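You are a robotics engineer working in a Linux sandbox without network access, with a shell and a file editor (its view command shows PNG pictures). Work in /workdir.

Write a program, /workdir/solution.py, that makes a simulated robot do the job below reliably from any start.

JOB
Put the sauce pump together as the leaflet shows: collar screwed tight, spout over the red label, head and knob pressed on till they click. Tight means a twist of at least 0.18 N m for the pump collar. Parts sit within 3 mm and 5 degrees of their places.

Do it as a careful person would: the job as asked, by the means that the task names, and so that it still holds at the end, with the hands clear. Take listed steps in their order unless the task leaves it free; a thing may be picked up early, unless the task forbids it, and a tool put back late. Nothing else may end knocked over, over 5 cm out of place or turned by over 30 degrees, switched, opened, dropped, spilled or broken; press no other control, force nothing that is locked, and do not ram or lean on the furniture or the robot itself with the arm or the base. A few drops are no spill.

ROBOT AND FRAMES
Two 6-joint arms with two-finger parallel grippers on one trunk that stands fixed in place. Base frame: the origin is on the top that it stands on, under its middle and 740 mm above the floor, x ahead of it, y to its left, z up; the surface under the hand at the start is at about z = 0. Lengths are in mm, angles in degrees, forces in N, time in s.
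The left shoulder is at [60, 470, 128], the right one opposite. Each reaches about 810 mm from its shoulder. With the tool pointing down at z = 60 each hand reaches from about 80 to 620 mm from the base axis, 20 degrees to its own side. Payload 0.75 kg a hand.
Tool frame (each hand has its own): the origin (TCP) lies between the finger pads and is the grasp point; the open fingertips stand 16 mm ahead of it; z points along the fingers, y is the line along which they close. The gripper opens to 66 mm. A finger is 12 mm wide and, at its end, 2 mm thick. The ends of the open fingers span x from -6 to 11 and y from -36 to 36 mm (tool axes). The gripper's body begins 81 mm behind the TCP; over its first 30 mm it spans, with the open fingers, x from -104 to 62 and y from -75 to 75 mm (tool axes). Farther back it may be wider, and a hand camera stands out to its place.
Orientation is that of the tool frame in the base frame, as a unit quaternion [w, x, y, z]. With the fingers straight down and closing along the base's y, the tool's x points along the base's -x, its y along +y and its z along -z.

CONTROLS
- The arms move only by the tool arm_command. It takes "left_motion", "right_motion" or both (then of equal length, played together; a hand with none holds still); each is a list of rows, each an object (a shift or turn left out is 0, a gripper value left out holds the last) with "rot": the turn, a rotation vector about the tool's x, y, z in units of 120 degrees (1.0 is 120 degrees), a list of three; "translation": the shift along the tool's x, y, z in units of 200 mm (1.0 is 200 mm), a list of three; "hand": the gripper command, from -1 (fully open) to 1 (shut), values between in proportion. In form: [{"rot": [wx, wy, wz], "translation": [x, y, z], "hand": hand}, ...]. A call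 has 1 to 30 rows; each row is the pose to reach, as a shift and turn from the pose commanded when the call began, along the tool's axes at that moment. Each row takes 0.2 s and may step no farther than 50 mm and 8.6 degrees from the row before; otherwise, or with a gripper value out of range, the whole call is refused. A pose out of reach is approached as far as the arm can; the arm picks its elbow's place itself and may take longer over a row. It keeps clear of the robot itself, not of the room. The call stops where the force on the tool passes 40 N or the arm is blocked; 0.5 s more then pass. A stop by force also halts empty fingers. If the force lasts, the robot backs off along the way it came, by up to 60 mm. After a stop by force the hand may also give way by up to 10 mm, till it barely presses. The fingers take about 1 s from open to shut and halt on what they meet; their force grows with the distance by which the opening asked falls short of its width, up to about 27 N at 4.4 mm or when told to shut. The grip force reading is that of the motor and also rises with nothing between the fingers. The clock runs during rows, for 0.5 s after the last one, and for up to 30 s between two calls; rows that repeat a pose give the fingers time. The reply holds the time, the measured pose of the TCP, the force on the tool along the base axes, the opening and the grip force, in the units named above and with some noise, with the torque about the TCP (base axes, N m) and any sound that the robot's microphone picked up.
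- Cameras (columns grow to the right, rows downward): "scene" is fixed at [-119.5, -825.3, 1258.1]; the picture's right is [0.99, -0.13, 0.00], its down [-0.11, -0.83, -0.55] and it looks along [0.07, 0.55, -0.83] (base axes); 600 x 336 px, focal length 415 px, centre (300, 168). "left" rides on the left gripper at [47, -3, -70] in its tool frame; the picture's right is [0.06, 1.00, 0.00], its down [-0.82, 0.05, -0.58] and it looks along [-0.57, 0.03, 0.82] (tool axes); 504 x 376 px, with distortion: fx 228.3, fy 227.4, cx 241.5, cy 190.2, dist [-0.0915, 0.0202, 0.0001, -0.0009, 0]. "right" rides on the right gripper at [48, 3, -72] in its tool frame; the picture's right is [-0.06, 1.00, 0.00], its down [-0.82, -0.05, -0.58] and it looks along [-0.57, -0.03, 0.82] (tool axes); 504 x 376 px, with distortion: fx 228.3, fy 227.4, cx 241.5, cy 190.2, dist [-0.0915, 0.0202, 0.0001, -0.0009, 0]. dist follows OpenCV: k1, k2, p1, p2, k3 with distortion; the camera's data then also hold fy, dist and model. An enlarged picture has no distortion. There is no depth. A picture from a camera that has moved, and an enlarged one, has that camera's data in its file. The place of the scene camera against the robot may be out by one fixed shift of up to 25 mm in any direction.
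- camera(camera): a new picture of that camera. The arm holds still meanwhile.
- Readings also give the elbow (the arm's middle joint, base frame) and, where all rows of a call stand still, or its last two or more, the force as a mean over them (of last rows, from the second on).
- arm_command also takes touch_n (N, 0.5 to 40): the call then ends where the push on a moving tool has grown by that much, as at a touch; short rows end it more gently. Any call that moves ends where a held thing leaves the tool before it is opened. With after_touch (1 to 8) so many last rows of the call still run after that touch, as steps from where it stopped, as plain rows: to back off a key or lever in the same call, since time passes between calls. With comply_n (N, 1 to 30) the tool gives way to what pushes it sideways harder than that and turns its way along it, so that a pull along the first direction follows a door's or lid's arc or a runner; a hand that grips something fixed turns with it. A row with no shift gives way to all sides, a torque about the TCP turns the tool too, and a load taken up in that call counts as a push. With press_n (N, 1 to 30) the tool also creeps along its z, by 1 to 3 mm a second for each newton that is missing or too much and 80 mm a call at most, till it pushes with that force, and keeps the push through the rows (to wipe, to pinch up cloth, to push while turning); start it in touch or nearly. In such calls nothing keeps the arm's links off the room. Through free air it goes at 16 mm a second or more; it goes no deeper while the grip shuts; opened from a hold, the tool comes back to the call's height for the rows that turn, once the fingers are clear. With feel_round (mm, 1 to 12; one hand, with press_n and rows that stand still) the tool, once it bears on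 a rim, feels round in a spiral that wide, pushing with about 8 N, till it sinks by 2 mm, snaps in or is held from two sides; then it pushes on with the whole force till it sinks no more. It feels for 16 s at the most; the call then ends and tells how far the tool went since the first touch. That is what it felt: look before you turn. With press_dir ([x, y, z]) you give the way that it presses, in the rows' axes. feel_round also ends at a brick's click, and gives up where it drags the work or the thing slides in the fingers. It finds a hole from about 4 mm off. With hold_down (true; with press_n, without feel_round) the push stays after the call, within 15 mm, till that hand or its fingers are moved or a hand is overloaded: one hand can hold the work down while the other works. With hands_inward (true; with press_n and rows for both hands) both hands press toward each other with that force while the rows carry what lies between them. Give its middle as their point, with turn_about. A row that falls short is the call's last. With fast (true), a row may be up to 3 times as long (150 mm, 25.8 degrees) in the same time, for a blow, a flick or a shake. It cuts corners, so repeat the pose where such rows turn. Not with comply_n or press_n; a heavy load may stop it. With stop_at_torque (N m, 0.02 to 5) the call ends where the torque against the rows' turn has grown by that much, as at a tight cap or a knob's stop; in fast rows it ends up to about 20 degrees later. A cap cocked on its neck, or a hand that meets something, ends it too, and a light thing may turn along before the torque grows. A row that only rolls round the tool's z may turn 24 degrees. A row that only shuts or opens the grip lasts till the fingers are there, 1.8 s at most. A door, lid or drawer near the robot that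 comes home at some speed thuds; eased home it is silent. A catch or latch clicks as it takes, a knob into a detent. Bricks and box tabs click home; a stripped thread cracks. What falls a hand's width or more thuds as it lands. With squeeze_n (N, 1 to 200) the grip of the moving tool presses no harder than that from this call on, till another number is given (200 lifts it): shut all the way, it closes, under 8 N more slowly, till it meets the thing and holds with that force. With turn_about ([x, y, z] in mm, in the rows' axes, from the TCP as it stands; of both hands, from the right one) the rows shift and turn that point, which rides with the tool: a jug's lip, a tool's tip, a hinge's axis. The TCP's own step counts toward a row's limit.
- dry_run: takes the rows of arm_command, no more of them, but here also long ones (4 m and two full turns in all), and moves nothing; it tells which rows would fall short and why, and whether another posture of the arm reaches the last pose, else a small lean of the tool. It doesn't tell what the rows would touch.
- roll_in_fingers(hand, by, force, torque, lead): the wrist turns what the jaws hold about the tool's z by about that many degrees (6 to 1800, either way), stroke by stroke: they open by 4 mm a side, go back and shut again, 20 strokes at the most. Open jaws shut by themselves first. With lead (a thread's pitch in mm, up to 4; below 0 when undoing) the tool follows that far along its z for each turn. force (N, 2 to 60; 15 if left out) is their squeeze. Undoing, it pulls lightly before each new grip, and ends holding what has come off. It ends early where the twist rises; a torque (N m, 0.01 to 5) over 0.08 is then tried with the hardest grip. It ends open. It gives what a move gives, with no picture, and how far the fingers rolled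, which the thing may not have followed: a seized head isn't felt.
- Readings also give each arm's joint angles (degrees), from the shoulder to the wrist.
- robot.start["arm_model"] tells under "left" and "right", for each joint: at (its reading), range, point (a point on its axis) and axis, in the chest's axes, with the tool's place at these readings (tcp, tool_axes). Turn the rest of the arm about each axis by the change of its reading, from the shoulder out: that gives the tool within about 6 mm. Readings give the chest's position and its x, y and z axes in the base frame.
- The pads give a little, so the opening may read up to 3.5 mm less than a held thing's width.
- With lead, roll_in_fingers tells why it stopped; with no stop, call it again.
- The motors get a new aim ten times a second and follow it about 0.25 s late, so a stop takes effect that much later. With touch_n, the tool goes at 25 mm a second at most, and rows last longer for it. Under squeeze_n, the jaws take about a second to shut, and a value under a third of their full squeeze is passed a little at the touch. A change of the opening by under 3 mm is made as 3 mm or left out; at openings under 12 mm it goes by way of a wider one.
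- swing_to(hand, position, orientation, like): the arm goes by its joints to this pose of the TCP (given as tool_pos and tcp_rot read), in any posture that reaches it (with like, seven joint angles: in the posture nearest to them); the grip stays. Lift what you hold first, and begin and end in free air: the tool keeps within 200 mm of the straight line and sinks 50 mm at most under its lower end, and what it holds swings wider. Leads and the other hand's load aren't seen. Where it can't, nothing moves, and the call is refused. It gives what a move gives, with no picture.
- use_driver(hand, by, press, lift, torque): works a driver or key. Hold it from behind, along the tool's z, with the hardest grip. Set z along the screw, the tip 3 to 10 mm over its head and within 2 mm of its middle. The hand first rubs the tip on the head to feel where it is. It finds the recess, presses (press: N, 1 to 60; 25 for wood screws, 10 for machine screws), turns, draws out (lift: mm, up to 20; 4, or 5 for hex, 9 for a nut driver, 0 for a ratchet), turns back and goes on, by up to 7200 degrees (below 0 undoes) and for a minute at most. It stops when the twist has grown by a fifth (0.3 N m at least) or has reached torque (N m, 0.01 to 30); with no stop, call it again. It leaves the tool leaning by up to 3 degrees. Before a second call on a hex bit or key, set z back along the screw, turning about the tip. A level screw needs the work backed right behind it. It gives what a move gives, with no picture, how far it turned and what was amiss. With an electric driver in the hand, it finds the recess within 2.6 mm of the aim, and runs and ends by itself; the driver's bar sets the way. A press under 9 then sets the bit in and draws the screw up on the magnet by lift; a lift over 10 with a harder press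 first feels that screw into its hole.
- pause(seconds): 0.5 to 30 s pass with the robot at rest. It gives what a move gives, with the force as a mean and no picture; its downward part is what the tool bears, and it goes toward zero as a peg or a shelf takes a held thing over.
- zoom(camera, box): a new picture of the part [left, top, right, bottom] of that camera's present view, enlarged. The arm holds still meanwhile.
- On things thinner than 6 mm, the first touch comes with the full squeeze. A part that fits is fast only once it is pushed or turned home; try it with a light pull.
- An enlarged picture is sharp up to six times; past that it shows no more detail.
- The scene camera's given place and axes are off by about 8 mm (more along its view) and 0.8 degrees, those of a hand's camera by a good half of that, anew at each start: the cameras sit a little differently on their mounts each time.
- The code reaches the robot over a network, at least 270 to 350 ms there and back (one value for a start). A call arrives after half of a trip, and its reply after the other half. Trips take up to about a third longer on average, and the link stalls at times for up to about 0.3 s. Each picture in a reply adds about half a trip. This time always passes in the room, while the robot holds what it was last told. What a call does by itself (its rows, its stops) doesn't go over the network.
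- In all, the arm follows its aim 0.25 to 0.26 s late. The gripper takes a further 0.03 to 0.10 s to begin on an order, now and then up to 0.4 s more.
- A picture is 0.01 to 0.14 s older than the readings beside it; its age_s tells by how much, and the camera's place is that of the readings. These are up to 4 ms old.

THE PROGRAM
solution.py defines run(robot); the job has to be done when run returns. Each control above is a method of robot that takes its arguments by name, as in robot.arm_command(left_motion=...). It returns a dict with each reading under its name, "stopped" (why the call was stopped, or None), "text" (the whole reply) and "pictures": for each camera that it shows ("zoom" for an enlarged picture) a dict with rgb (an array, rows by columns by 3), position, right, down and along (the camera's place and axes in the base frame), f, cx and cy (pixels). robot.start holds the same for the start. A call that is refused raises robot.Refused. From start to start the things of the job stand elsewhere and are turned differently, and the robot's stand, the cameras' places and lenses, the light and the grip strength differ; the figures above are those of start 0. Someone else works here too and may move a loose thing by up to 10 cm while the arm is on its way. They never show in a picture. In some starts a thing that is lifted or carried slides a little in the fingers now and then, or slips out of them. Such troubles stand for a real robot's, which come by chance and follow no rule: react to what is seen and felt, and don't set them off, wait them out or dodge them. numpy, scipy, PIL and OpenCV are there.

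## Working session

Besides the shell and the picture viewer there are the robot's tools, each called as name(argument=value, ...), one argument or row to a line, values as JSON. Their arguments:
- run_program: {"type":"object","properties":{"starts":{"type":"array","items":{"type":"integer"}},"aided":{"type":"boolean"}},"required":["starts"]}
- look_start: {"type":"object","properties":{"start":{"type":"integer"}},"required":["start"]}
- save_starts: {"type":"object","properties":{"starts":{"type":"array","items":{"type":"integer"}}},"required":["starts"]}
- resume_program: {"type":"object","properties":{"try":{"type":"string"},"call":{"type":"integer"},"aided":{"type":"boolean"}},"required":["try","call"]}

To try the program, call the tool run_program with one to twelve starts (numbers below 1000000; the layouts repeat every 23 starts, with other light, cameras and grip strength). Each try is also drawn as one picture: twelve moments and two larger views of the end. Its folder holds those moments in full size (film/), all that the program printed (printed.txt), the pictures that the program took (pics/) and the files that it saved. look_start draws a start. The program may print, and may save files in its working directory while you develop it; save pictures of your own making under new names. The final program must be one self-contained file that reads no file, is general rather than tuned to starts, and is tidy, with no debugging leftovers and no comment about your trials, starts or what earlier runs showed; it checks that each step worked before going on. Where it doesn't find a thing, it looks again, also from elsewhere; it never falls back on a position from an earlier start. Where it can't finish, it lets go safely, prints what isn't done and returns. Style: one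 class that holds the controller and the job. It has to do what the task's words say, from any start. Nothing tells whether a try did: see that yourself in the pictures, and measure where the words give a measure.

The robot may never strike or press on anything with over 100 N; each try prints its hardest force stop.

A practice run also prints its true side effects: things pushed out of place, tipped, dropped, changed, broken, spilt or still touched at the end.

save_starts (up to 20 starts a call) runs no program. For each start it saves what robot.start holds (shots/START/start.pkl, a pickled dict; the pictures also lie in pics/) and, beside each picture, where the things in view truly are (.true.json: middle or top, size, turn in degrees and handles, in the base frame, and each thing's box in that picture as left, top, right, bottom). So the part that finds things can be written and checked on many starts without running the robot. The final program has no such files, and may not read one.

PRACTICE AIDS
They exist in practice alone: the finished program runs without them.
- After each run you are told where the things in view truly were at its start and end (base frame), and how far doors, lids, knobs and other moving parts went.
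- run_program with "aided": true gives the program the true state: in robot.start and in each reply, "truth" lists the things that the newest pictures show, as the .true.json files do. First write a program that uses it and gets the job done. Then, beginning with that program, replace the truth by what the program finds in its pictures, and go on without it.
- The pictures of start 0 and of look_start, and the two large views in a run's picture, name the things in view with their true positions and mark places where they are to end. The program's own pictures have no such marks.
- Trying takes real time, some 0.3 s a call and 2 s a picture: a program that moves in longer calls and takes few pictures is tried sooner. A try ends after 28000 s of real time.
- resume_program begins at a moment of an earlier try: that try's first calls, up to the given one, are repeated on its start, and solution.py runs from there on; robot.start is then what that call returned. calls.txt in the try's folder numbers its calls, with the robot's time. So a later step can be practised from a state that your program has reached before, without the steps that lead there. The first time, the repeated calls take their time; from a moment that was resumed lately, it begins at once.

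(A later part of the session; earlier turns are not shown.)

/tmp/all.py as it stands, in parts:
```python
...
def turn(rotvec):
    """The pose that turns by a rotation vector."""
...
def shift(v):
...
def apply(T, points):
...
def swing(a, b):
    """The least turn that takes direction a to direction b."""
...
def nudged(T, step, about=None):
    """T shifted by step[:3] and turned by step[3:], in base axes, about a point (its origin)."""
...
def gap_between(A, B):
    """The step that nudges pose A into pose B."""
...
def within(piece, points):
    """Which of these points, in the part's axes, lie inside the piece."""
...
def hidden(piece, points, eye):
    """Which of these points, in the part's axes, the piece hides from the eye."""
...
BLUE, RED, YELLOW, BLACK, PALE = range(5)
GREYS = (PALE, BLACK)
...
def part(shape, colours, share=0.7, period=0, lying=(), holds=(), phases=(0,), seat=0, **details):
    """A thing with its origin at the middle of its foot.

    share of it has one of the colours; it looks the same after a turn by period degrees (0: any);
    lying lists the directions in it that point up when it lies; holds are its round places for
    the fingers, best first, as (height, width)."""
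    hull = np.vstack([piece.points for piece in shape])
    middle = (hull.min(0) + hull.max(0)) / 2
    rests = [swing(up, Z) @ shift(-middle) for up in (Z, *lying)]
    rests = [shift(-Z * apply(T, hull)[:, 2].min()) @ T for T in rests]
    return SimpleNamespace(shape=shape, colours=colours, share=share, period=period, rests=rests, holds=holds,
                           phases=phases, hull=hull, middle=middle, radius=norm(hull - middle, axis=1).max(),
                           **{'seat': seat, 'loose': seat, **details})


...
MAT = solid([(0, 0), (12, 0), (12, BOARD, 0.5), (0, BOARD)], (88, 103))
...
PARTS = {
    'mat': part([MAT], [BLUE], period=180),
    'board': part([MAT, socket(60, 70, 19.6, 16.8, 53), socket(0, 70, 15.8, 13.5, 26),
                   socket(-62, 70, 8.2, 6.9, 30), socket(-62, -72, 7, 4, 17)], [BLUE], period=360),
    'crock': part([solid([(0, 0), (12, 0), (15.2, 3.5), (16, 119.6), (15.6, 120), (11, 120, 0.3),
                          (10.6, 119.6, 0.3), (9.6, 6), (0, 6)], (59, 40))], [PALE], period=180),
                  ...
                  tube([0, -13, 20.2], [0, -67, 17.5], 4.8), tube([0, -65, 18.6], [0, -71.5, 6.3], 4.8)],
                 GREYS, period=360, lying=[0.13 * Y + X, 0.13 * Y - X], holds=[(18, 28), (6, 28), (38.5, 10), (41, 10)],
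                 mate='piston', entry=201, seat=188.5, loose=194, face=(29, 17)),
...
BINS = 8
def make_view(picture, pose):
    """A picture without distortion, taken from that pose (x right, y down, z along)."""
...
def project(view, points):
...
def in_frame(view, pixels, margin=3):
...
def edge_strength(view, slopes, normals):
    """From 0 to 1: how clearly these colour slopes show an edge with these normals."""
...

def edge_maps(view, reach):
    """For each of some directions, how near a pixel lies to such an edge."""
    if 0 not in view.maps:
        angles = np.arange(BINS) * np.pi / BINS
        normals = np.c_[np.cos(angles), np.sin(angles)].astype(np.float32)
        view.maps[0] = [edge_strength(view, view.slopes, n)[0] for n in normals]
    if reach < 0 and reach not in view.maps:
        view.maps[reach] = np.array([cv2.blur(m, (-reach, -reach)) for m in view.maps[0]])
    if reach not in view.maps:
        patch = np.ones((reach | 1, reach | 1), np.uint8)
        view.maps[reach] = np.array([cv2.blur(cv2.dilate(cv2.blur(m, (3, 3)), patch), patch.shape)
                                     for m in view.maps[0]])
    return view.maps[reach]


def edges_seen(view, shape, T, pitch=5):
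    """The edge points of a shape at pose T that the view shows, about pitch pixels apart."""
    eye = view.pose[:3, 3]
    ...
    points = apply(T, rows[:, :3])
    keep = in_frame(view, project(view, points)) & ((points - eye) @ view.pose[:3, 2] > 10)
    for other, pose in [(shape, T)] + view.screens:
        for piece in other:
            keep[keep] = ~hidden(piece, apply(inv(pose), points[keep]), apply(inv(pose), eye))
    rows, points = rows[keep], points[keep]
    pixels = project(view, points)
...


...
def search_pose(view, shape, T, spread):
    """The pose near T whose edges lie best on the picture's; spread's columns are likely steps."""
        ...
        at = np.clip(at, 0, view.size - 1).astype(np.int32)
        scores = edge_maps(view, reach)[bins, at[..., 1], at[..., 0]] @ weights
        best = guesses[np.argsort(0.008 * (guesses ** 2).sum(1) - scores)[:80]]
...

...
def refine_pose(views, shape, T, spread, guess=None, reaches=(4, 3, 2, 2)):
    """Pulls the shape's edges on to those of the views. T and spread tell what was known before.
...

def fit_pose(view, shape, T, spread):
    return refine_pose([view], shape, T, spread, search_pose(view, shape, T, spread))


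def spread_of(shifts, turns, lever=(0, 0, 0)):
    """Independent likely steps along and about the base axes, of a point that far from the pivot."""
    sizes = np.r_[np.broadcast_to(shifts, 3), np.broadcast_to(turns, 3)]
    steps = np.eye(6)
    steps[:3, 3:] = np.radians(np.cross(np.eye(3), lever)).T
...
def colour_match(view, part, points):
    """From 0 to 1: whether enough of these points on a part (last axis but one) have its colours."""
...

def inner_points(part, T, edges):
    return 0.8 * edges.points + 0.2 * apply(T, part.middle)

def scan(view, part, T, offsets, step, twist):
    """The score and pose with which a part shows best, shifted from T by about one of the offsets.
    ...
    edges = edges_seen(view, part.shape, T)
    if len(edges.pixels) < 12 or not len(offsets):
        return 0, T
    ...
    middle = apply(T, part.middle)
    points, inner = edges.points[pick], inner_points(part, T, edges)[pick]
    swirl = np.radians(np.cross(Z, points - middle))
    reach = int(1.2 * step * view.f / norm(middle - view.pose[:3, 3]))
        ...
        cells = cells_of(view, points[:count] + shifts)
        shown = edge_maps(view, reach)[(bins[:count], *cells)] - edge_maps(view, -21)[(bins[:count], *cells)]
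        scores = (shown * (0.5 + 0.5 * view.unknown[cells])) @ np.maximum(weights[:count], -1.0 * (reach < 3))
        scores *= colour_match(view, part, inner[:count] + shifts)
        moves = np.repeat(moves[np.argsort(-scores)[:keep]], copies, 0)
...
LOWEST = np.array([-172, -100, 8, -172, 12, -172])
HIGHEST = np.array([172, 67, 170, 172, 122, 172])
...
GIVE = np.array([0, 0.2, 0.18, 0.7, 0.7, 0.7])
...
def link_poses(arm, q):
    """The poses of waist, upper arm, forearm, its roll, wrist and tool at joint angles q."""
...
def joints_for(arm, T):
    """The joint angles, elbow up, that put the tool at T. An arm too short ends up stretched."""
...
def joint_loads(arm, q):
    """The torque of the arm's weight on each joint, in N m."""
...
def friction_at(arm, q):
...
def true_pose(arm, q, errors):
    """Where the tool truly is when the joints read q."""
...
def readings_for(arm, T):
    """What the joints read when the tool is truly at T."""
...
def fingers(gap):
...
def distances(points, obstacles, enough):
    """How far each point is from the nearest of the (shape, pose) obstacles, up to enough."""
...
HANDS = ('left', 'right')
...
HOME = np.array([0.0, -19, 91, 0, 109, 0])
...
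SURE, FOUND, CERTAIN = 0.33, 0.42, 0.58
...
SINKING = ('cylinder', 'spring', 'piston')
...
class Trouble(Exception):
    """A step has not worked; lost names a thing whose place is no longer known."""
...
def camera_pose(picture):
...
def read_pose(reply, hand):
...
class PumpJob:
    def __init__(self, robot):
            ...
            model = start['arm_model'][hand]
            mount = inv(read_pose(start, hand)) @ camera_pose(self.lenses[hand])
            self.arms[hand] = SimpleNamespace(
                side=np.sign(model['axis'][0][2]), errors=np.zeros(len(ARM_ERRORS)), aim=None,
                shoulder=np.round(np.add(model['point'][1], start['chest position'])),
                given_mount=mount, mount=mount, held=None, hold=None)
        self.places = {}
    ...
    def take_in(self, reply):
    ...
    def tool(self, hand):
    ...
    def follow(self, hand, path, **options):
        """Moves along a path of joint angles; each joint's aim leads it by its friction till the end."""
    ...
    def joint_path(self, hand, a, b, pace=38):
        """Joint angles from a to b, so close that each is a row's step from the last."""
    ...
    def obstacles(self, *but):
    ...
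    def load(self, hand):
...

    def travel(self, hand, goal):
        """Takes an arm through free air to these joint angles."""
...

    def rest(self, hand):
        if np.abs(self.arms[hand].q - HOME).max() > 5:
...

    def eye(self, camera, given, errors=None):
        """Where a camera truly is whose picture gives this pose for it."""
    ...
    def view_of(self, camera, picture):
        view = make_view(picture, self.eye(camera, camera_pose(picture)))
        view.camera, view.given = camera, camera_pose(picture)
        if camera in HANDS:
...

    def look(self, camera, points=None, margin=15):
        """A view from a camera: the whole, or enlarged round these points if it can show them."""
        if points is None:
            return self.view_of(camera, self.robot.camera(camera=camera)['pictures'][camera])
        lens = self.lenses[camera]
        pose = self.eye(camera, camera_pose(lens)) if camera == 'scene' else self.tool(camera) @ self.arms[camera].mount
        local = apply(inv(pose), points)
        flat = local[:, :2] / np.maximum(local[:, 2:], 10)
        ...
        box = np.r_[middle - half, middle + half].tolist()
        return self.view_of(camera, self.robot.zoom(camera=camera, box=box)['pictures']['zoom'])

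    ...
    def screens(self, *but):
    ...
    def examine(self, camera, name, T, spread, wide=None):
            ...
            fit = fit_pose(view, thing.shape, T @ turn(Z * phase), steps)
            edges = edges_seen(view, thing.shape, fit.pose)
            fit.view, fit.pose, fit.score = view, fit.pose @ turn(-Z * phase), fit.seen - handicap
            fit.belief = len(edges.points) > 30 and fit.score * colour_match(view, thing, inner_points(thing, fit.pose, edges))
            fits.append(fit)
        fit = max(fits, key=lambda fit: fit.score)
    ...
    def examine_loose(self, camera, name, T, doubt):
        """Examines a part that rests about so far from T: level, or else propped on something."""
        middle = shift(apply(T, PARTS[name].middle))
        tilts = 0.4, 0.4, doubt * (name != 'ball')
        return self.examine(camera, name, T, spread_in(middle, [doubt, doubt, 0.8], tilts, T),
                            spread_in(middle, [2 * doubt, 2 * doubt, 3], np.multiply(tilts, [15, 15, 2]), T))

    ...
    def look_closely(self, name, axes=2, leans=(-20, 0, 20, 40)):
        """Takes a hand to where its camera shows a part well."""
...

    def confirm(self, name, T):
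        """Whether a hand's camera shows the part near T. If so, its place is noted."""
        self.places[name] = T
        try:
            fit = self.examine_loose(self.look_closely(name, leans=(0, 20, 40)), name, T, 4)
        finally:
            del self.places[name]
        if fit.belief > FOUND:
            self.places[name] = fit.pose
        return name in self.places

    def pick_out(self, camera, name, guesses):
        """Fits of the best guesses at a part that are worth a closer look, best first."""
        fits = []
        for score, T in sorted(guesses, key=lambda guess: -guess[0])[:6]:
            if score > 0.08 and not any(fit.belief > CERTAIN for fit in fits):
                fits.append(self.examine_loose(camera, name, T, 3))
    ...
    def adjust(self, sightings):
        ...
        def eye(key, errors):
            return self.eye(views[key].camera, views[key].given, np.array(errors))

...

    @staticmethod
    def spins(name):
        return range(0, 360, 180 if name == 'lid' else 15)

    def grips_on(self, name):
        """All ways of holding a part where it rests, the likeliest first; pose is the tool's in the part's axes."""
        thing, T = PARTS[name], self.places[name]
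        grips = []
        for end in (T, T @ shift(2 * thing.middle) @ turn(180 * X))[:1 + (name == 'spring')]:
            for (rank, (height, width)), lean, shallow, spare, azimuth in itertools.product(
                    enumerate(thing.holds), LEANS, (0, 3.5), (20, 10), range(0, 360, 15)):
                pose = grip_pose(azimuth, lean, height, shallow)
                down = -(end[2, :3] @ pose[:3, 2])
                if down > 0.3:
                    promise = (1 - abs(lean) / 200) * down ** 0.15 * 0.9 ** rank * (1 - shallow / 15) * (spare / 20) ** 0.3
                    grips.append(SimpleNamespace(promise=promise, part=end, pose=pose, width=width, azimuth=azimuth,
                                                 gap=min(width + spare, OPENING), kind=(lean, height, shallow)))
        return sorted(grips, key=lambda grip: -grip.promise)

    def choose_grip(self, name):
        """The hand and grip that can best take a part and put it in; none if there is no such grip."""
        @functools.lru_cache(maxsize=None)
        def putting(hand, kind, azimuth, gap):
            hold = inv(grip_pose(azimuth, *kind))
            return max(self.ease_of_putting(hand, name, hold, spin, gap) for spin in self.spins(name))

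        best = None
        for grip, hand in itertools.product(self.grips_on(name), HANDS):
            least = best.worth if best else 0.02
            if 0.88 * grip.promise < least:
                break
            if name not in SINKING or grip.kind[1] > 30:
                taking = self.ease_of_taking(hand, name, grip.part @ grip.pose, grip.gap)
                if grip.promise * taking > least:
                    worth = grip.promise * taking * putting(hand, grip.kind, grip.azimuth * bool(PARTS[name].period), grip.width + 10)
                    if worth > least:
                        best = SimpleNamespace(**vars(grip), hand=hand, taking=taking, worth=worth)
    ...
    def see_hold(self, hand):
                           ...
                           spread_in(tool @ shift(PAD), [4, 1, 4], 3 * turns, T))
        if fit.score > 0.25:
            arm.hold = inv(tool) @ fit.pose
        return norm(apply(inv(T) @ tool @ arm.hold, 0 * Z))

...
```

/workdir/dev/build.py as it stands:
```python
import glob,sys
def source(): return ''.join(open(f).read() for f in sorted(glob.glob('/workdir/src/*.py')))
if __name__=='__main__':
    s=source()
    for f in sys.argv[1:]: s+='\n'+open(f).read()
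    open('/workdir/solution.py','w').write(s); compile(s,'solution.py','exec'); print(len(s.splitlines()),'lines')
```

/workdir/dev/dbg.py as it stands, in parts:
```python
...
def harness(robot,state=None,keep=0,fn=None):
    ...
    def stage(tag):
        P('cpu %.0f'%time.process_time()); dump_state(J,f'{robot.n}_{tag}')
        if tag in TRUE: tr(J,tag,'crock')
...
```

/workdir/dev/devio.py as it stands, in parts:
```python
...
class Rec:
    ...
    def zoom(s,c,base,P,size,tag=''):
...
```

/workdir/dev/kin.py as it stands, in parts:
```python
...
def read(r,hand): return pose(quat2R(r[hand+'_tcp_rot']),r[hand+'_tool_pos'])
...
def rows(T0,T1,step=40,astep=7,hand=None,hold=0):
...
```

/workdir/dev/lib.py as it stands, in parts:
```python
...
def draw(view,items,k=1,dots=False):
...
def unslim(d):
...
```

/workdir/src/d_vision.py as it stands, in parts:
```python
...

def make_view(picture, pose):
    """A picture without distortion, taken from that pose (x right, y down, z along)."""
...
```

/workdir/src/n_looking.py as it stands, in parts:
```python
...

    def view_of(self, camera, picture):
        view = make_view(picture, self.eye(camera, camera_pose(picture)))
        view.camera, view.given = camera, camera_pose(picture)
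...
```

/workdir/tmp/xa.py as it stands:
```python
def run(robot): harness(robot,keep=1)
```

View /workdir/tmp/m1.png

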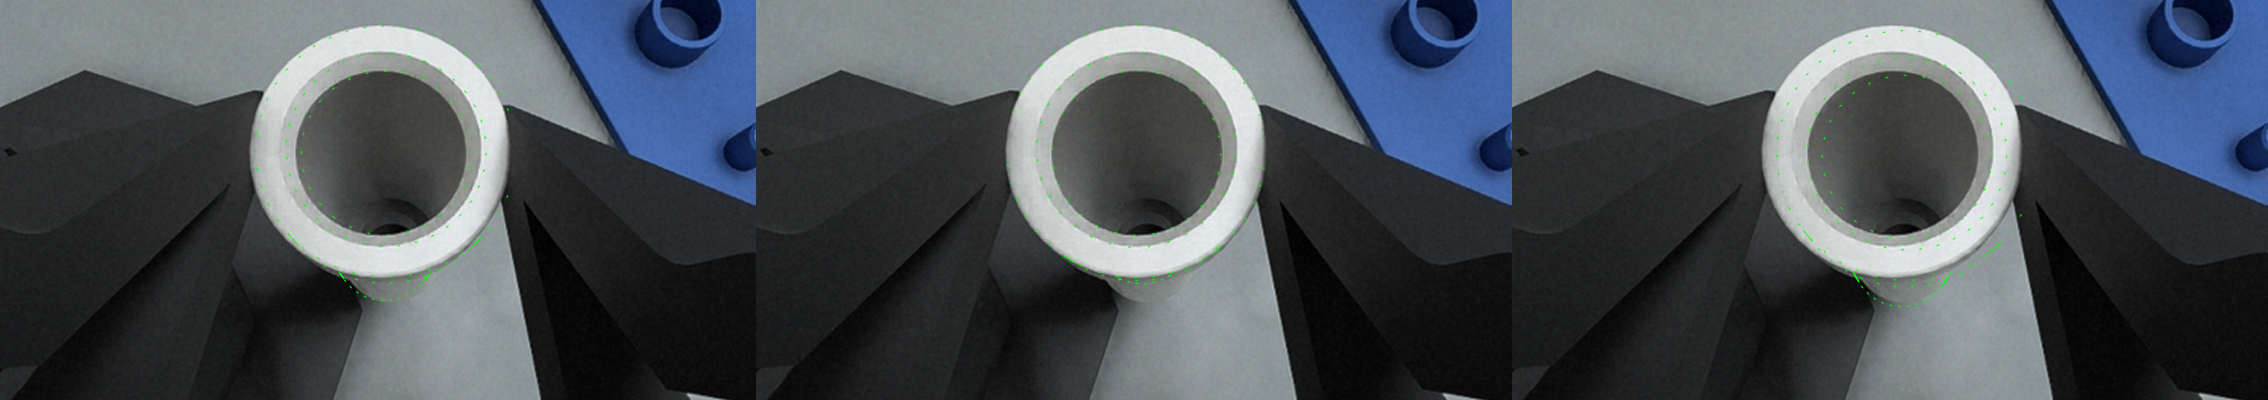

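```bash
cd /workdir; cat > tmp/e2.py <<'E'
exec(open('/workdir/dev/lib.py').read())
ims=[]
for tag in ('0125','0130','0097'):
    d,name,T,pose,poses,t=pickle.load(open(glob.glob(f'runs/021_start6/fits/{tag}*.pkl')[0],'rb'))
    v=unslim(d); tool=v.tool; v.screens=[]; print(d['gap'])
    ims.append(draw(v,[(fingers(d['gap']),tool,(0,255,0))],1.3))
    print(gap_between(np.eye(4),inv(tool)@fit_pose(v,fingers(d['gap']),tool,spread_of(2,0.2)).pose))
cv2.imwrite('tmp/m1.png',np.hstack(ims))
E
python3 tmp/e2.py
```

```text
66.0
[-0.08  0.01  0.26  0.05  0.   -0.01]
37.2
[-0.13  0.06  0.42  0.01  0.01  0.09]
43.7
[-0.14  0.1   0.29 -0.07 -0.03 -0.02]
```

View /workdir/tmp/m1.png

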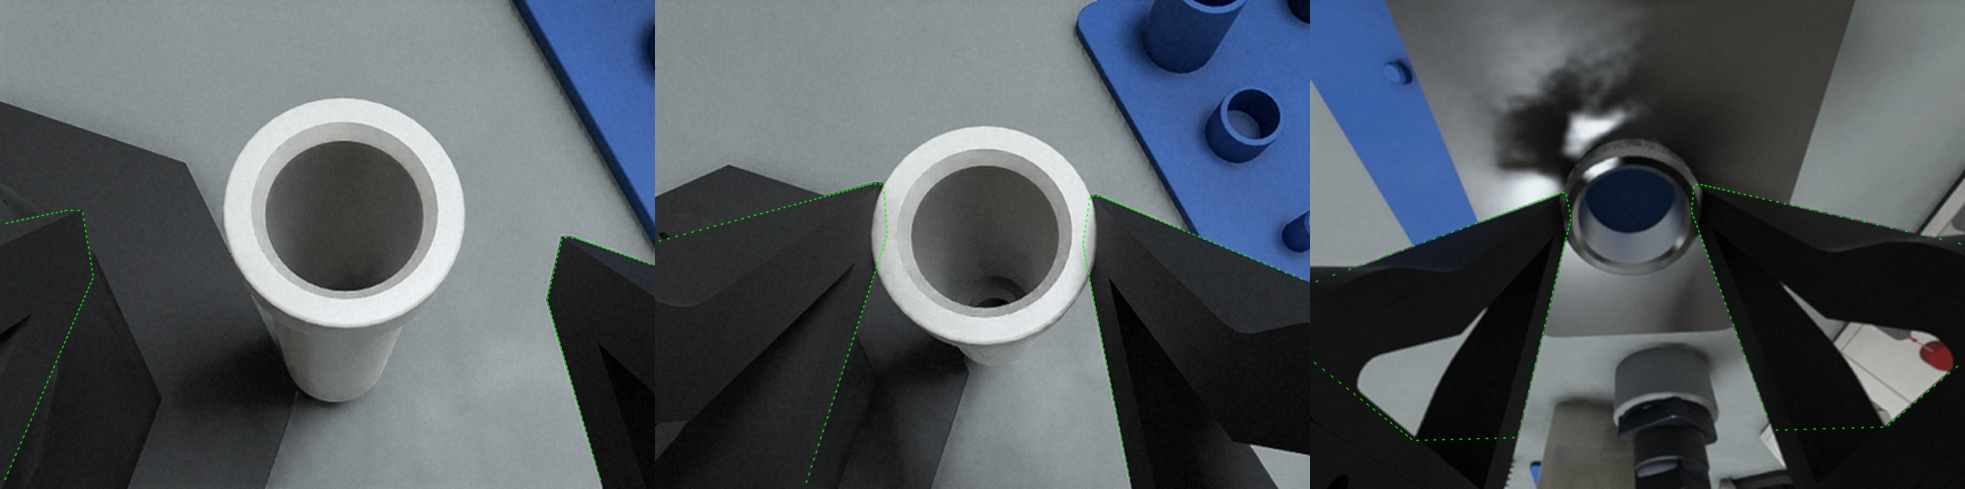

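```bash
cd /workdir; cat > tmp/e2.py <<'E'
exec(open('/workdir/dev/lib.py').read())
for f in sorted(glob.glob('runs/021_start6/fits/*.pkl'))[-12:]:
    d,name,T,pose,poses,t=pickle.load(open(f,'rb'))
    if d['tool'] is not None: print(f[-22:],apply(inv(d['tool'])@T,Z*(127 if name=='cylinder' else 21)),apply(inv(d['tool'])@pose,Z*(127 if name=='cylinder' else 21)))
d,tr,n=pickle.load(open('runs/021_start6/state_130_trouble.pkl','rb')); J=PumpJob.__new__(PumpJob); J.__dict__.update(d)
dd=pickle.load(open(f,'rb'))[0]; print(gap_between(J.tool('left'),dd['tool']), J.reply['text'][:900])
E
python3 tmp/e2.py; sed -n 120,132p runs/021_start6/calls.txt
```

```text
/fits/0090_025_lid.pkl [ 4.43 -0.52 64.59] [ 4.58 -3.48 63.55]
/fits/0092_026_lid.pkl [ 4.09  0.35 36.36] [ 3.91  0.39 36.03]
/fits/0097_027_lid.pkl [3.43 0.14 8.61] [3.42 0.05 8.85]
/fits/0099_028_lid.pkl [3.25 0.33 8.48] [ 4.37  0.05 13.1 ]
its/0100_029_crock.pkl [-43.07  52.85 152.43] [-43.23  51.95 152.66]
/fits/0102_030_lid.pkl [ 4.09 -0.02 13.09] [ 4.34 -0.01 13.11]
/fits/0108_031_lid.pkl [ 4.43 -0.13 13.47] [ 4.33 -0.03 13.13]
its/0117_032_crock.pkl [  3.28   3.5  237.83] [  2.51   2.87 238.01]
/fits/0118_033_lid.pkl [-35.95   2.43 132.92] [-36.27   2.57 131.97]
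/0123_034_cylinder.pkl [ 5.84  3.23 63.81] [ 6.31  3.63 65.16]
/0125_035_cylinder.pkl [ 3.34  2.8  34.79] [ 3.01  2.77 34.72]
/0130_036_cylinder.pkl [3.1  2.21 8.97] [ 2.26 -0.22 10.83]
[-0.44  2.13  0.15  0.24  0.07  0.11] clock: 324.0
left_tool_pos: [111.6, 367.6, 181.9]
left_tcp_rot: [-0.068, 0.918, 0.127, 0.37]
left_ft_force: [2.1, 2.7, -2.7]
left_wrist_torque: [0.01, -0.04, -0.1]
left_finger_gap: 37.2
left_gripper_force: 27.0
left_joint angles: [119.0, -34.5, 0.0, 140.8, -29.8, 106.9, -45.5]
left_elbow: [118.1, 576.0, 409.0]
right_tool_pos: [300.9, -469.6, 324.5]
right_tcp_rot: [-0.009, -0.003, 1.0, -0.004]
right_ft_force: [-0.5, 0.9, -0.8]
right_wrist_torque: [-0.01, -0.04, 0.0]
right_finger_gap: 65.5
right_gripper_force: 0.1
right_joint angles: [0.4, -18.8, 0.0, 90.7, -0.5, 109.3, 0.0]
right_elbow: [20.0, -469.9, 431.1]
left joints allow a turn about the tool's z of: [130.0, -220.0]
chest position: [0.1, -0.1, 127.9]
chest axes: [[1.0, 0.0, 0.0], [0.0, 1.0, 0.0], [0.0, 0.0, 1.0]]
120 310.4 s arm_command
121 311.8 s arm_command
122 312.8 s arm_command
123 313.0 s zoom
124 315.6 s arm_command
125 315.9 s zoom
126 317.4 s arm_command
127 320.0 s arm_command
128 321.4 s arm_command
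129 324.0 s arm_command
130 324.4 s zoom
131 326.5 s arm_command
132 327.6 s arm_command
```

```bash
cd /workdir; cat >> tmp/e2.py <<'E'
a=J.arms['left']; print(a.q, readings_for(a,dd['tool']), joints_for(a,a.aim), friction_at(a,a.q), GIVE*joint_loads(a,a.q))
E
python3 tmp/e2.py | tail -1; sed -n 1,3p runs/021_start6/calls.txt; ls runs/021_start6/pics | tail -8
```

```text
[118.92 -34.56 140.73 -29.67 106.96 -45.54] [119.2  -34.81 140.84 -29.35 107.39 -45.42] [118.93 -34.58 139.77 -29.66 107.29 -45.39] [0.3  0.3  0.43 0.11 0.13 0.27] [ 0.    0.11  0.49  0.16 -0.19  0.  ]
1 0.2 s camera
2 2.9 s arm_command
3 3.2 s camera
146_zoom.json
146_zoom.png
152_zoom.json
152_zoom.png
154_zoom.json
154_zoom.png
160_zoom.json
160_zoom.png
```

```bash
cd /workdir; cat >> tmp/e2.py <<'E'
import json
for f in sorted(glob.glob('runs/021_start6/pics/*_zoom.json'))[-1:]:
    p=json.load(open(f)); print(f,p); G=camera_pose(p); R=read_pose(J.reply,'left')
    print(gap_between(a.given_mount,inv(R)@G)); print(gap_between(R,link_poses(a,a.q)[-1]), joints_for(a,G@inv(a.given_mount)), joints_for(a,R))
print(a.given_mount, J.lenses['left'].keys())
E
python3 tmp/e2.py | tail -8
```

```text
[118.92 -34.56 140.73 -29.67 106.96 -45.54] [119.2  -34.81 140.84 -29.35 107.39 -45.42] [118.93 -34.58 139.77 -29.66 107.29 -45.39] [0.3  0.3  0.43 0.11 0.13 0.27] [ 0.    0.11  0.49  0.16 -0.19  0.  ]
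runs/021_start6/pics/160_zoom.json {'position': [96.2, 364.2, 267.0], 'right': [0.3247, -0.9458, 0.009], 'down': [-0.9333, -0.3219, -0.159], 'along': [0.1533, 0.0433, -0.9872], 'f': 429.2, 'cx': 275.5, 'cy': 239.9, 'age_s': 0.031}
[ 0.19 -1.76  0.01  0.26 -0.    0.11]
[-0.  0.  0. -0.  0.  0.] [119.2  -34.81 140.84 -29.35 107.39 -45.42] [118.92 -34.56 140.73 -29.67 106.96 -45.54]
[[  0.06  -0.82  -0.57  47.75]
 [  1.     0.05   0.04  -1.97]
 [ -0.    -0.57   0.82 -71.97]
 [  0.     0.     0.     1.  ]] dict_keys(['position', 'right', 'down', 'along', 'f', 'cx', 'cy', 'fy', 'dist', 'model', 'age_s', 'rgb'])
```

```bash
cd /workdir; cat dev/devio.py | head -30; cat > tmp/e3.py <<'E'
exec(open('/workdir/dev/lib.py').read())
for run in ('008_start3','007_start13'):
    S=pickle.load(open(f'runs/{run}/shots.pkl','rb')); print(type(S),len(S), type(S[0]), S[0].keys() if isinstance(S[0],dict) else [type(x) for x in S[0]])
E
python3 tmp/e3.py
```

```text
import pickle,numpy as np,time,os
from kin import *
class Rec:
    def __init__(s,robot):
        s.robot=robot; s.f=open('log.txt','w'); s.r=robot.start; s.shots=[]; s.note(robot.start)
    def note(s,r):
        if 'truth' in r:
            t=r['truth']; t=t if isinstance(t,list) else t['things']
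            s.truth=getattr(s,'truth',{}); s.truth.update({a['name']:a for a in t})
    def P(s,*a): print(*a,file=s.f,flush=True)
    def swing(s,h,T):
        sol=[q for q in ik(h,T) if (q>LO).all() and (q<HI).all()]
        if not sol: s.P('no ik',T[:3,3]); return False
        q=min(sol,key=lambda q:abs(q[3]))
        try:
            s.r=s.robot.swing_to(hand=h,position=T[:3,3].tolist(),orientation=R2quat(T[:3,:3]),like=[q[0],q[1],0,q[2],q[3],q[4],q[5]])
        except s.robot.Refused as e:
            s.P('refused',T[:3,3],e); return False
        s.cmd=T
        return True
    def keep(s,tag,cam,pic):
        s.shots.append(dict(tag=tag,cam=cam,pic=pic,r={k:v for k,v in s.r.items() if k not in('pictures','truth','text')},truth=dict(getattr(s,'truth',{})),cmd=getattr(s,'cmd',None)))
    def cam(s,c,tag=''):
        r=s.robot.camera(camera=c); s.note(r); p=r['pictures'][c]; s.keep(tag,c,p); return p
    def zoom(s,c,base,P,size,tag=''):
        (u,v),z=project(base,P); h=max(base['rgb'].shape[0]/12,size/2*base['f']/z); w=h*base['rgb'].shape[1]/base['rgb'].shape[0]
        try: r=s.robot.zoom(camera=c,box=[u-w,v-h,u+w,v+h])
        except s.robot.Refused as e: s.P('zoom refused',tag,e); return
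        s.note(r); p=r['pictures']['zoom']; s.keep(tag,c,p); return p
    def save(s): pickle.dump(s.shots,open('shots.pkl','wb'))
<class 'list'> 71 <class 'dict'> dict_keys(['tag', 'cam', 'pic', 'r', 'truth', 'cmd'])
<class 'list'> 18 <class 'dict'> dict_keys(['tag', 'cam', 'pic', 'r', 'truth', 'cmd'])
```

```bash
cd /workdir; cat > tmp/e3.py <<'E'
exec(open('/workdir/dev/lib.py').read())
for run in ('008_start3',):
    S=pickle.load(open(f'runs/{run}/shots.pkl','rb')); m0={}
    for s in S[::3]:
        h=s['cam']
        if h in HANDS:
            M=inv(read_pose(s['r'],h))@camera_pose(s['pic']); m0.setdefault(h,M); print(h,s['tag'],gap_between(m0[h],M),s['r'][h+'_joint angles'])
E
python3 tmp/e3.py
```

```text
left cal [0. 0. 0. 0. 0. 0.] [69.1, 4.1, 0.0, 89.6, 0.0, 91.3, -0.1]
left cal [-0.33 -0.22  0.23 -0.01 -0.    0.01] [63.4, -6.7, 0.0, 100.0, 0.0, 84.7, 0.1]
left cal [-0.1  -0.16 -0.1  -0.01  0.05  0.14] [70.3, 23.9, 0.0, 57.6, 0.0, 116.0, 0.0]
left cal [-0.05  0.02  0.01  0.01 -0.03  0.06] [71.4, 17.9, 0.0, 68.7, 0.1, 106.4, -0.3]
left cal [ 1.23 -1.2   0.13  0.15 -0.13 -0.03] [57.4, -0.2, 0.0, 93.2, 2.1, 82.1, -126.4]
left cal [-0.68 -1.36  0.39 -0.09 -0.13  0.09] [82.7, -9.6, 0.0, 106.2, -11.9, 77.1, 118.6]
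left cal [-0.64 -1.15  0.11 -0.13 -0.1   0.02] [66.9, 20.7, 0.0, 69.9, 1.8, 98.0, 72.5]
left cal [-0.59 -0.89 -0.07 -0.04 -0.1  -0.09] [11.4, -9.2, 0.0, 118.6, 40.5, 88.3, -22.0]
left cal [ 1.1  -0.81  0.05  0.18 -0.09  0.03] [61.3, 2.4, 0.0, 83.5, 2.3, 93.2, -114.6]
left cal [ 0.06 -0.32 -0.08  0.08  0.   -0.04] [67.1, 26.9, 0.0, 62.0, -1.3, 109.7, -37.4]
left cal [ 0.58 -0.54  0.08  0.08 -0.04  0.02] [69.8, 14.8, 0.0, 54.6, -6.9, 117.7, -75.6]
left cal [ 0.95 -1.05  0.03  0.18 -0.17 -0.  ] [47.8, -26.4, 0.0, 117.8, 12.7, 69.0, -132.5]
left cal [-0.77 -0.8   0.03 -0.03 -0.06  0.01] [71.1, 4.0, 0.0, 72.0, 0.0, 104.1, 50.1]
right cal [ 0.  0.  0. -0.  0.  0.] [74.8, 9.2, 0.0, 82.3, 0.1, 65.7, 0.0]
right cal [ 0.14 -0.03 -0.34  0.02  0.06  0.03] [75.8, -15.5, 0.0, 109.9, -0.3, 56.1, 0.1]
right cal [ 0.16 -0.03 -0.06 -0.06  0.04 -0.04] [75.4, -7.6, 0.0, 109.5, -0.5, 45.4, 0.2]
right cal [ 0.16  0.21 -0.03 -0.05  0.09 -0.03] [73.3, 14.6, 0.0, 69.3, 0.0, 81.0, -0.1]
right cal [ 0.54  0.13 -0.2  -0.03 -0.01  0.02] [74.3, 15.4, 0.0, 73.4, -0.1, 75.4, -0.1]
right cal [ 0.38  0.25 -0.36  0.06  0.01 -0.1 ] [66.6, 16.6, 0.0, 75.1, 6.5, 72.6, -53.6]
right cal [ 0.24  0.6  -0.6   0.06  0.25 -0.03] [56.6, 36.9, 0.0, 47.0, 31.0, 84.5, -164.1]
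```

```bash
cd /workdir; cat > tmp/ed.py <<'E'
import sys
def rep(f,a,b,n=1):
    p='/workdir/src/'+f+'.py'; s=open(p).read()
    assert s.count(a)>=1 and (n==0 or s.count(a)==n),(f,a[:70],s.count(a))
    open(p,'w').write(s.replace(a,b))
def cut(f,a,b,new):
    """replace from the start of a up to (not including) b"""
    p='/workdir/src/'+f+'.py'; s=open(p).read()
    i=s.index(a); j=len(s) if b is None else s.index(b,i+1)
    open(p,'w').write(s[:i]+new+s[j:])
E
cat > tmp/p1.py <<'E'
exec(open('/workdir/tmp/ed.py').read())
cut('n_looking','    def eye(self','    def look(self','''    def eye(self, camera, q, errors=None):
        """Where a camera truly is, that of a hand when its joints read q."""
        if camera == 'scene':
            return nudged(camera_pose(self.lenses[camera]), self.scene_error if errors is None else errors)
        arm = self.arms[camera]
        return true_pose(arm, q, arm.errors if errors is None else errors) @ arm.mount

    def view_of(self, camera, reply, kind):
        self.take_in(reply)
        q = self.arms[camera].q if camera in HANDS else None
        view = make_view(reply['pictures'][kind], self.eye(camera, q))
        view.camera, view.q = camera, q
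        if camera in HANDS:
            view.tool = self.tool(camera)
            view.screens = [(fingers(self.arms[camera].gap), view.tool)]
        return view

''')
rep('n_looking',"self.view_of(camera, self.robot.camera(camera=camera)['pictures'][camera])","self.view_of(camera, self.robot.camera(camera=camera), camera)")
rep('n_looking',"        pose = self.eye(camera, camera_pose(lens)) if camera == 'scene' else self.tool(camera) @ self.arms[camera].mount\n        local = apply(inv(pose), points)","        local = apply(inv(self.eye(camera, camera in HANDS and self.arms[camera].q)), points)")
rep('n_looking',"self.view_of(camera, self.robot.zoom(camera=camera, box=box)['pictures']['zoom'])","self.view_of(camera, self.robot.zoom(camera=camera, box=box), 'zoom')")
rep('n_looking',"views[key].given","views[key].q")
rep('n_looking',"view.given","view.q")
rep('m_motion',"            mount = inv(read_pose(start, hand)) @ camera_pose(self.lenses[hand])\n","")
rep('m_motion',"given_mount=mount, mount=mount, held=None","mount=inv(read_pose(start, hand)) @ camera_pose(self.lenses[hand]), held=None")
# travel
cut('m_motion','    def travel(','    def rest(','''    @staticmethod
    def detours(start, goal):
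        """Lists of postures to pass on the way between two, the plain ones first."""
        raised = [np.maximum(q - [0, 22, 0, 0, 0, 0], LOWEST) for q in (start, goal)]
        folded = [np.r_[q[0], HOME[1:5], q[5]] for q in (start, goal)]
        yield from ([], raised[:1], raised[1:], raised, [raised[0], *folded, raised[1]])
        rng = np.random.default_rng(0)
        for k in range(600):
            size = np.array([1, 1.5, 1.5, 1, 1.5, 0]) * (8 + k / 25)
            yield [np.clip(start + (goal - start) * share + rng.normal(size=6) * size - [0, 10, 0, 0, 0, 0], LOWEST, HIGHEST)
                   for share in np.sort(rng.uniform(size=1 + k % 2))]

    def travel(self, hand, goal):
        """Takes an arm through free air to these joint angles."""
        start = self.arms[hand].q
        room = functools.partial(self.room, hand, obstacles=self.obstacles(), load=self.load(hand), enough=45)
        first, last = room(start), room(goal)
        best, most = None, -12
        for vias in self.detours(start, goal):
            stops = [start, *vias, goal]
            path = [q for a, b in zip(stops, stops[1:]) for q in self.joint_path(hand, a, b)]
            spare = np.inf
            for k in np.random.default_rng(0).permutation(len(path)):
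                spare = min(spare, room(path[k]) - min(34, first + 4 * k, last + 4 * (len(path) - 1 - k)) + 0.01)
                if spare < most:
                    break
            if spare > most:
                best, most = path, spare
            if most >= -2:
                break
        if not best:
            raise Trouble(f'the {hand} arm has no free way')
        if not self.follow(hand, best):
            raise Trouble(f'the {hand} arm was stopped on its way')

''')
# maps
cut('d_vision','def edge_maps','def edges_seen','''def edge_maps(view, reach, dense=False):
    """For each of some directions, from 0 to 255: how near a pixel lies to such edges, or how dense they are."""
    key = reach | 1, dense
    if 'edges' not in view.maps:
        angles = np.arange(BINS) * np.pi / BINS
        normals = np.c_[np.cos(angles), np.sin(angles)].astype(np.float32)
        view.maps['edges'] = [(255 * edge_strength(view, view.slopes, n)[0]).astype(np.uint8) for n in normals]
    if key not in view.maps:
        patch = np.ones((reach | 1, reach | 1), np.uint8)
        view.maps[key] = np.array([cv2.blur(m if dense else cv2.dilate(cv2.blur(m, (3, 3)), patch), patch.shape)
                                   for m in view.maps['edges']])
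    return view.maps[key]


def unhidden(view, points, screens):
    """Which of these points lie in the picture and behind none of the (shape, pose) screens."""
    eye = view.pose[:3, 3]
    keep = in_frame(view, project(view, points)) & ((points - eye) @ view.pose[:3, 2] > 10)
    for shape, T in screens:
        for piece in shape:
            keep[keep] = ~hidden(piece, apply(inv(T), points[keep]), apply(inv(T), eye))
    return keep


''')
cut('d_vision',"    keep = in_frame(view, project(view, points)) & ((points - eye) @ view.pose[:3, 2] > 10)\n    for other","    rows, points = rows[keep]","    keep = unhidden(view, points, [(shape, T)] + view.screens)\n")
rep('d_vision',"[bins, at[..., 1], at[..., 0]] @ weights","[bins, at[..., 1], at[..., 0]] @ weights / 255")
rep('d_vision',"edge_maps(view, reach)[(bins[:count], *cells)] - edge_maps(view, -21)[(bins[:count], *cells)]","edge_maps(view, reach)[(bins[:count], *cells)] / 255 - edge_maps(view, 21, True)[(bins[:count], *cells)] / 255")
cut('d_vision','def inner_points','def scan','''def body_points(view, part, T):
    """Points inside a part's main piece at pose T that nothing else hides."""
    points = apply(T, part.inside)
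    return points[unhidden(view, points, view.screens)]


''')
rep('d_vision',"    if len(edges.pixels) < 12 or not len(offsets):","    inner = body_points(view, part, T)\n    if len(edges.pixels) < 12 or len(inner) < 8:")
rep('d_vision',"    points, inner = edges.points[pick], inner_points(part, T, edges)[pick]\n    swirl = np.radians(np.cross(Z, points - middle))","    points = edges.points[pick]\n    swirl = np.radians(np.cross(Z, points - middle))")
rep('d_vision',"colour_match(view, part, inner[:count] + shifts)","colour_match(view, part, inner[:count // 2] + moves[:, None, :3])")
cut('n_looking',"            edges = edges_seen(view, thing.shape, fit.pose)\n            fit.view","            fits.append(fit)","""            inner = body_points(view, thing, fit.pose)
            fit.view, fit.pose, fit.score = view, fit.pose @ turn(-Z * phase), fit.seen - handicap
            fit.belief = fit.score * colour_match(view, thing, inner) if fit.count > 30 and len(inner) > 8 else 0
""")
rep('c_parts',"    rests = [swing(up, Z) @ shift(-middle) for up in (Z, *lying)]","    inside = np.random.default_rng(0).uniform(shape[0].points.min(0), shape[0].points.max(0), (3000, 3))\n    rests = [swing(up, Z) @ shift(-middle) for up in (Z, *lying)]")
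rep('c_parts',"phases=phases, hull=hull,","inside=inside[within(shape[0], inside)][:100], phases=phases, hull=hull,")
rep('c_parts',"'mat': part([MAT], [BLUE], period=180)","'mat': part([MAT], [BLUE], 0.4, 180)")
rep('c_parts',"                 GREYS, period=360, lying","                 [BLACK], 0.4, 360, lying")
# wide search twice; tilt
cut('d_vision','def fit_pose','def spread_of','''def fit_pose(view, shape, T, spread):
    guess = search_pose(view, shape, T, spread)
    if norm(gap_between(T, guess)[3:]) > 5:
        guess = search_pose(view, shape, guess, 0.4 * spread)
    return refine_pose([view], shape, T, spread, guess)


''')
rep('n_looking',"np.multiply(tilts, [15, 15, 2])","np.multiply(tilts, [lean, lean, 2])")
rep('n_looking',"        tilts = 0.4, 0.4, doubt * (name != 'ball')\n","        tilts, lean = (0.4, 0.4, doubt * (name != 'ball')), min(30, 600 / PARTS[name].radius)\n")
cut('n_looking','    def confirm','    def pick_out','''    def confirm(self, name, T):
        """Whether a hand's camera shows the part near T. If so, its place is noted."""
        if distances(apply(T, PARTS[name].inside), self.obstacles(), 5).min() < -3:
            return False
        self.places[name] = T
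        try:
            fit = self.examine_loose(self.look_closely(name, leans=(0, 20, 40)), name, T, 4)
        except Trouble:
            return False
        finally:
            del self.places[name]
        if fit.belief > FOUND:
            self.places[name] = fit.pose
        return name in self.places

''')
rep('o_planning',"                    grips.append(","                    promise *= min(1, 0.3 + abs(lean + 29) / 40) if name in SINKING else 1\n                    grips.append(")
rep('p_handling',"        if fit.score > 0.25:\n            arm.hold = inv(tool) @ fit.pose\n        return norm(apply(inv(T) @ tool @ arm.hold, 0 * Z))","        before = arm.hold\n        if fit.score > 0.25:\n            arm.hold = inv(self.tool(hand)) @ fit.pose\n        return norm((arm.hold - before)[:3, 3])")
E
python3 tmp/p1.py; sed -i "s/P('cpu %.0f'%time.process_time())/P('cpu %.0f mem %d'%(time.process_time(),__import__('resource').getrusage(0).ru_maxrss>>10))/" dev/dbg.py; python3 dev/build.py dev/dbg.py tmp/xa.py; python3 - <<'E'
exec(open('/workdir/dev/lib.py').read())
print({n:len(p.inside) for n,p in PARTS.items()})
E
```

```text
1840 lines
{'mat': 100, 'board': 100, 'crock': 100, 'lid': 100, 'cylinder': 100, 'ball': 100, 'spring': 100, 'piston': 100, 'collar': 100, 'ring': 100, 'head': 100, 'knob': 100}
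```

run_program(
  starts=[6,5,12,13],
  aided=true,
)

```text
start 6: the program ran to its end; ended at 0 s after 1 calls; force stops 0; side effects: none; picture: runs/022_start6/film.png
truly, at the start (base frame, mm): sauce crock middle [150.0, 52.0, 60.0], turned 41.0 degrees; crock lid middle [-129.0, -205.0, 23.0], turned 53.0 degrees; pump cylinder middle [117.0, 360.0, 64.0], turned -116.0 degrees; valve ball middle [330.0, 155.0, 16.0], turned 140.0 degrees; pump spring middle [340.0, 46.0, 31.0], turned -175.0 degrees; pump piston middle [387.0, 284.0, 51.0], turned 111.0 degrees; portion ring middle [267.0, 182.0, 15.0], turned 45.0 degrees; pump collar middle [223.0, -51.0, 13.0], turned -101.0 degrees; spout head middle [372.0, 233.0, 28.0], turned 45.0 degrees; pump knob middle [-103.0, -340.0, 17.0], turned -35.0 degrees; blue peg board middle [311.0, 226.0, 27.0], turned 45.0 degrees; glass cloth middle [432.0, 489.0, 24.0], its own corners [[409.0, 392.0, 13.0], [349.0, 513.0, 1.0], [442.0, 507.0, 58.0], [584.0, 455.0, 2.0]], 25% lying open
truly, at the end (base frame, mm): sauce crock middle [150.0, 52.0, 60.0], turned 41.0 degrees; crock lid middle [-129.0, -205.0, 23.0], turned 53.0 degrees; pump cylinder middle [117.0, 360.0, 64.0], turned -116.0 degrees; valve ball middle [330.0, 155.0, 16.0], turned 140.0 degrees; pump spring middle [340.0, 46.0, 31.0], turned -175.0 degrees; pump piston middle [387.0, 284.0, 51.0], turned 111.0 degrees; portion ring middle [267.0, 182.0, 15.0], turned 45.0 degrees; pump collar middle [223.0, -51.0, 13.0], turned -101.0 degrees; spout head middle [372.0, 233.0, 28.0], turned 45.0 degrees; pump knob middle [-103.0, -340.0, 17.0], turned -35.0 degrees; blue peg board middle [311.0, 226.0, 27.0], turned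 45.0 degrees; glass cloth middle [432.0, 489.0, 24.0], its own corners [[409.0, 392.0, 13.0], [349.0, 513.0, 1.0], [442.0, 507.0, 58.0], [584.0, 455.0, 2.0]], 25% lying open

start 5: the program ran to its end; ended at 1 s after 1 calls; force stops 0; side effects: none; picture: runs/022_start5/film.png
truly, at the start (base frame, mm): sauce crock middle [188.0, -9.0, 60.0], turned 61.0 degrees; crock lid middle [-173.0, -214.0, 23.0], turned 62.0 degrees; pump cylinder middle [91.0, 51.0, 64.0], turned -133.0 degrees; valve ball middle [332.0, 125.0, 16.0], turned -96.0 degrees; pump spring middle [40.0, 80.0, 31.0], turned -16.0 degrees; pump piston middle [127.0, 105.0, 10.0], turned -55.0 degrees; portion ring middle [232.0, 147.0, 15.0], turned 45.0 degrees; pump collar middle [120.0, -136.0, 13.0], turned 21.0 degrees; spout head middle [297.0, 222.0, 18.0], turned -96.0 degrees; pump knob middle [-103.0, -373.0, 14.0], turned -150.0 degrees; glass cloth middle [397.0, 453.0, 24.0], its own corners [[373.0, 357.0, 13.0], [314.0, 478.0, 1.0], [406.0, 472.0, 58.0], [549.0, 420.0, 2.0]], 25% lying open; blue peg board middle [276.0, 191.0, 27.0], turned 45.0 degrees
truly, at the end (base frame, mm): sauce crock middle [188.0, -9.0, 60.0], turned 61.0 degrees; crock lid middle [-173.0, -214.0, 23.0], turned 62.0 degrees; pump cylinder middle [91.0, 51.0, 64.0], turned -133.0 degrees; valve ball middle [332.0, 125.0, 16.0], turned -96.0 degrees; pump spring middle [40.0, 80.0, 31.0], turned -16.0 degrees; pump piston middle [127.0, 105.0, 10.0], turned -55.0 degrees; portion ring middle [232.0, 147.0, 15.0], turned 45.0 degrees; pump collar middle [120.0, -136.0, 13.0], turned 21.0 degrees; spout head middle [297.0, 222.0, 18.0], turned -96.0 degrees; pump knob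 middle [-103.0, -373.0, 14.0], turned -150.0 degrees; glass cloth middle [397.0, 453.0, 24.0], its own corners [[373.0, 357.0, 13.0], [314.0, 478.0, 1.0], [406.0, 472.0, 58.0], [549.0, 420.0, 2.0]], 25% lying open; blue peg board middle [276.0, 191.0, 27.0], turned 45.0 degrees

start 12: the program ran to its end; ended at 1 s after 1 calls; force stops 0; side effects: none; picture: runs/022_start12/film.png
truly, at the start (base frame, mm): sauce crock middle [185.0, 7.0, 60.0], turned 45.0 degrees; crock lid middle [-132.0, -192.0, 23.0], turned 10.0 degrees; pump cylinder middle [364.0, 10.0, 17.0], turned -133.0 degrees; valve ball middle [360.0, 158.0, 16.0], turned -148.0 degrees; pump spring middle [375.0, 318.0, 31.0], turned -34.0 degrees; pump piston middle [63.0, 108.0, 43.0], turned -158.0 degrees; portion ring middle [239.0, 144.0, 15.0], turned 43.0 degrees; pump collar middle [117.0, -321.0, 13.0], turned 27.0 degrees; spout head middle [346.0, 190.0, 28.0], turned 43.0 degrees; pump knob middle [272.0, -155.0, 9.0], turned -118.0 degrees; glass cloth middle [397.0, 453.0, 24.0], its own corners [[373.0, 357.0, 13.0], [314.0, 478.0, 1.0], [406.0, 472.0, 58.0], [549.0, 420.0, 2.0]], 25% lying open; blue peg board middle [284.0, 186.0, 27.0], turned 43.0 degrees
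truly, at the end (base frame, mm): sauce crock middle [185.0, 7.0, 60.0], turned 45.0 degrees; crock lid middle [-132.0, -192.0, 23.0], turned 10.0 degrees; pump cylinder middle [364.0, 10.0, 17.0], turned -133.0 degrees; valve ball middle [360.0, 158.0, 16.0], turned -148.0 degrees; pump spring middle [375.0, 318.0, 31.0], turned -34.0 degrees; pump piston middle [63.0, 108.0, 43.0], turned -158.0 degrees; portion ring middle [239.0, 144.0, 15.0], turned 43.0 degrees; pump collar middle [117.0, -321.0, 13.0], turned 27.0 degrees; spout head middle [346.0, 190.0, 28.0], turned 43.0 degrees; pump knob middle [272.0, -155.0, 9.0], turned -118.0 degrees; glass cloth middle [397.0, 453.0, 24.0], its own corners [[373.0, 357.0, 13.0], [314.0, 478.0, 1.0], [406.0, 472.0, 58.0], [549.0, 420.0, 2.0]], 25% lying open; blue peg board middle [284.0, 186.0, 27.0], turned 43.0 degrees

start 13: the program ran to its end; ended at 0 s after 1 calls; force stops 0; side effects: none; picture: runs/022_start13/film.png
truly, at the start (base frame, mm): sauce crock middle [161.0, 3.0, 60.0], turned 46.0 degrees; crock lid middle [-157.0, -174.0, 23.0], turned 52.0 degrees; pump cylinder middle [368.0, 314.0, 64.0], turned -85.0 degrees; valve ball middle [295.0, 132.0, 16.0], turned -75.0 degrees; pump spring middle [327.0, 30.0, 12.0], turned -136.0 degrees; pump piston middle [94.0, 103.0, 43.0], turned -170.0 degrees; portion ring middle [232.0, 147.0, 15.0], turned 45.0 degrees; pump collar middle [100.0, -331.0, 13.0], turned 128.0 degrees; spout head middle [346.0, 187.0, 18.0], turned 10.0 degrees; pump knob middle [-107.0, -312.0, 17.0], turned 19.0 degrees; glass cloth middle [397.0, 453.0, 24.0], its own corners [[373.0, 357.0, 13.0], [314.0, 478.0, 1.0], [406.0, 472.0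, 58.0], [549.0, 420.0, 2.0]], 25% lying open; blue peg board middle [276.0, 191.0, 27.0], turned 45.0 degrees
truly, at the end (base frame, mm): sauce crock middle [161.0, 3.0, 60.0], turned 46.0 degrees; crock lid middle [-157.0, -174.0, 23.0], turned 52.0 degrees; pump cylinder middle [368.0, 314.0, 64.0], turned -85.0 degrees; valve ball middle [295.0, 132.0, 16.0], turned -75.0 degrees; pump spring middle [327.0, 30.0, 12.0], turned -136.0 degrees; pump piston middle [94.0, 103.0, 43.0], turned -170.0 degrees; portion ring middle [232.0, 147.0, 15.0], turned 45.0 degrees; pump collar middle [100.0, -331.0, 13.0], turned 128.0 degrees; spout head middle [346.0, 187.0, 18.0], turned 10.0 degrees; pump knob middle [-107.0, -312.0, 17.0], turned 19.0 degrees; glass cloth middle [397.0, 453.0, 24.0], its own corners [[373.0, 357.0, 13.0], [314.0, 478.0, 1.0], [406.0, 472.0, 58.0], [549.0, 420.0, 2.0]], 25% lying open; blue peg board middle [276.0, 191.0, 27.0], turned 45.0 degrees
```

```bash
cd /workdir; tail -6 runs/022_start6/log.txt
```

```text
  File "solution.py", line 818, in read_pose
    T = shift(reply[hand + '_tool_pos'])
              ~~~~~^^^^^^^^^^^^^^^^^^^^
KeyError: 'left_tool_pos'

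STATE crash call 1
```

```bash
cd /workdir; cat > tmp/p1.py <<'E'
exec(open('/workdir/tmp/ed.py').read())
rep('n_looking',"    def view_of(self, camera, reply, kind):\n        self.take_in(reply)\n","    def view_of(self, camera, picture):\n")
rep('n_looking',"make_view(reply['pictures'][kind],","make_view(picture,")
rep('n_looking',"self.robot.camera(camera=camera), camera)","self.robot.camera(camera=camera)['pictures'][camera])")
rep('n_looking',"box=box), 'zoom')","box=box)['pictures']['zoom'])")
E
python3 tmp/p1.py; python3 dev/build.py dev/dbg.py tmp/xa.py
cat > dev/l.sh <<'E'
#!/bin/bash
# l.sh rundir [from-pattern]  : compact log
f=/workdir/runs/$1/log.txt
awk -v p="${2:-STATE .*found}" '$0~p{on=1} on' $f | cut -c1-${W:-170}
E
chmod +x dev/l.sh
```

```text
1839 lines
```

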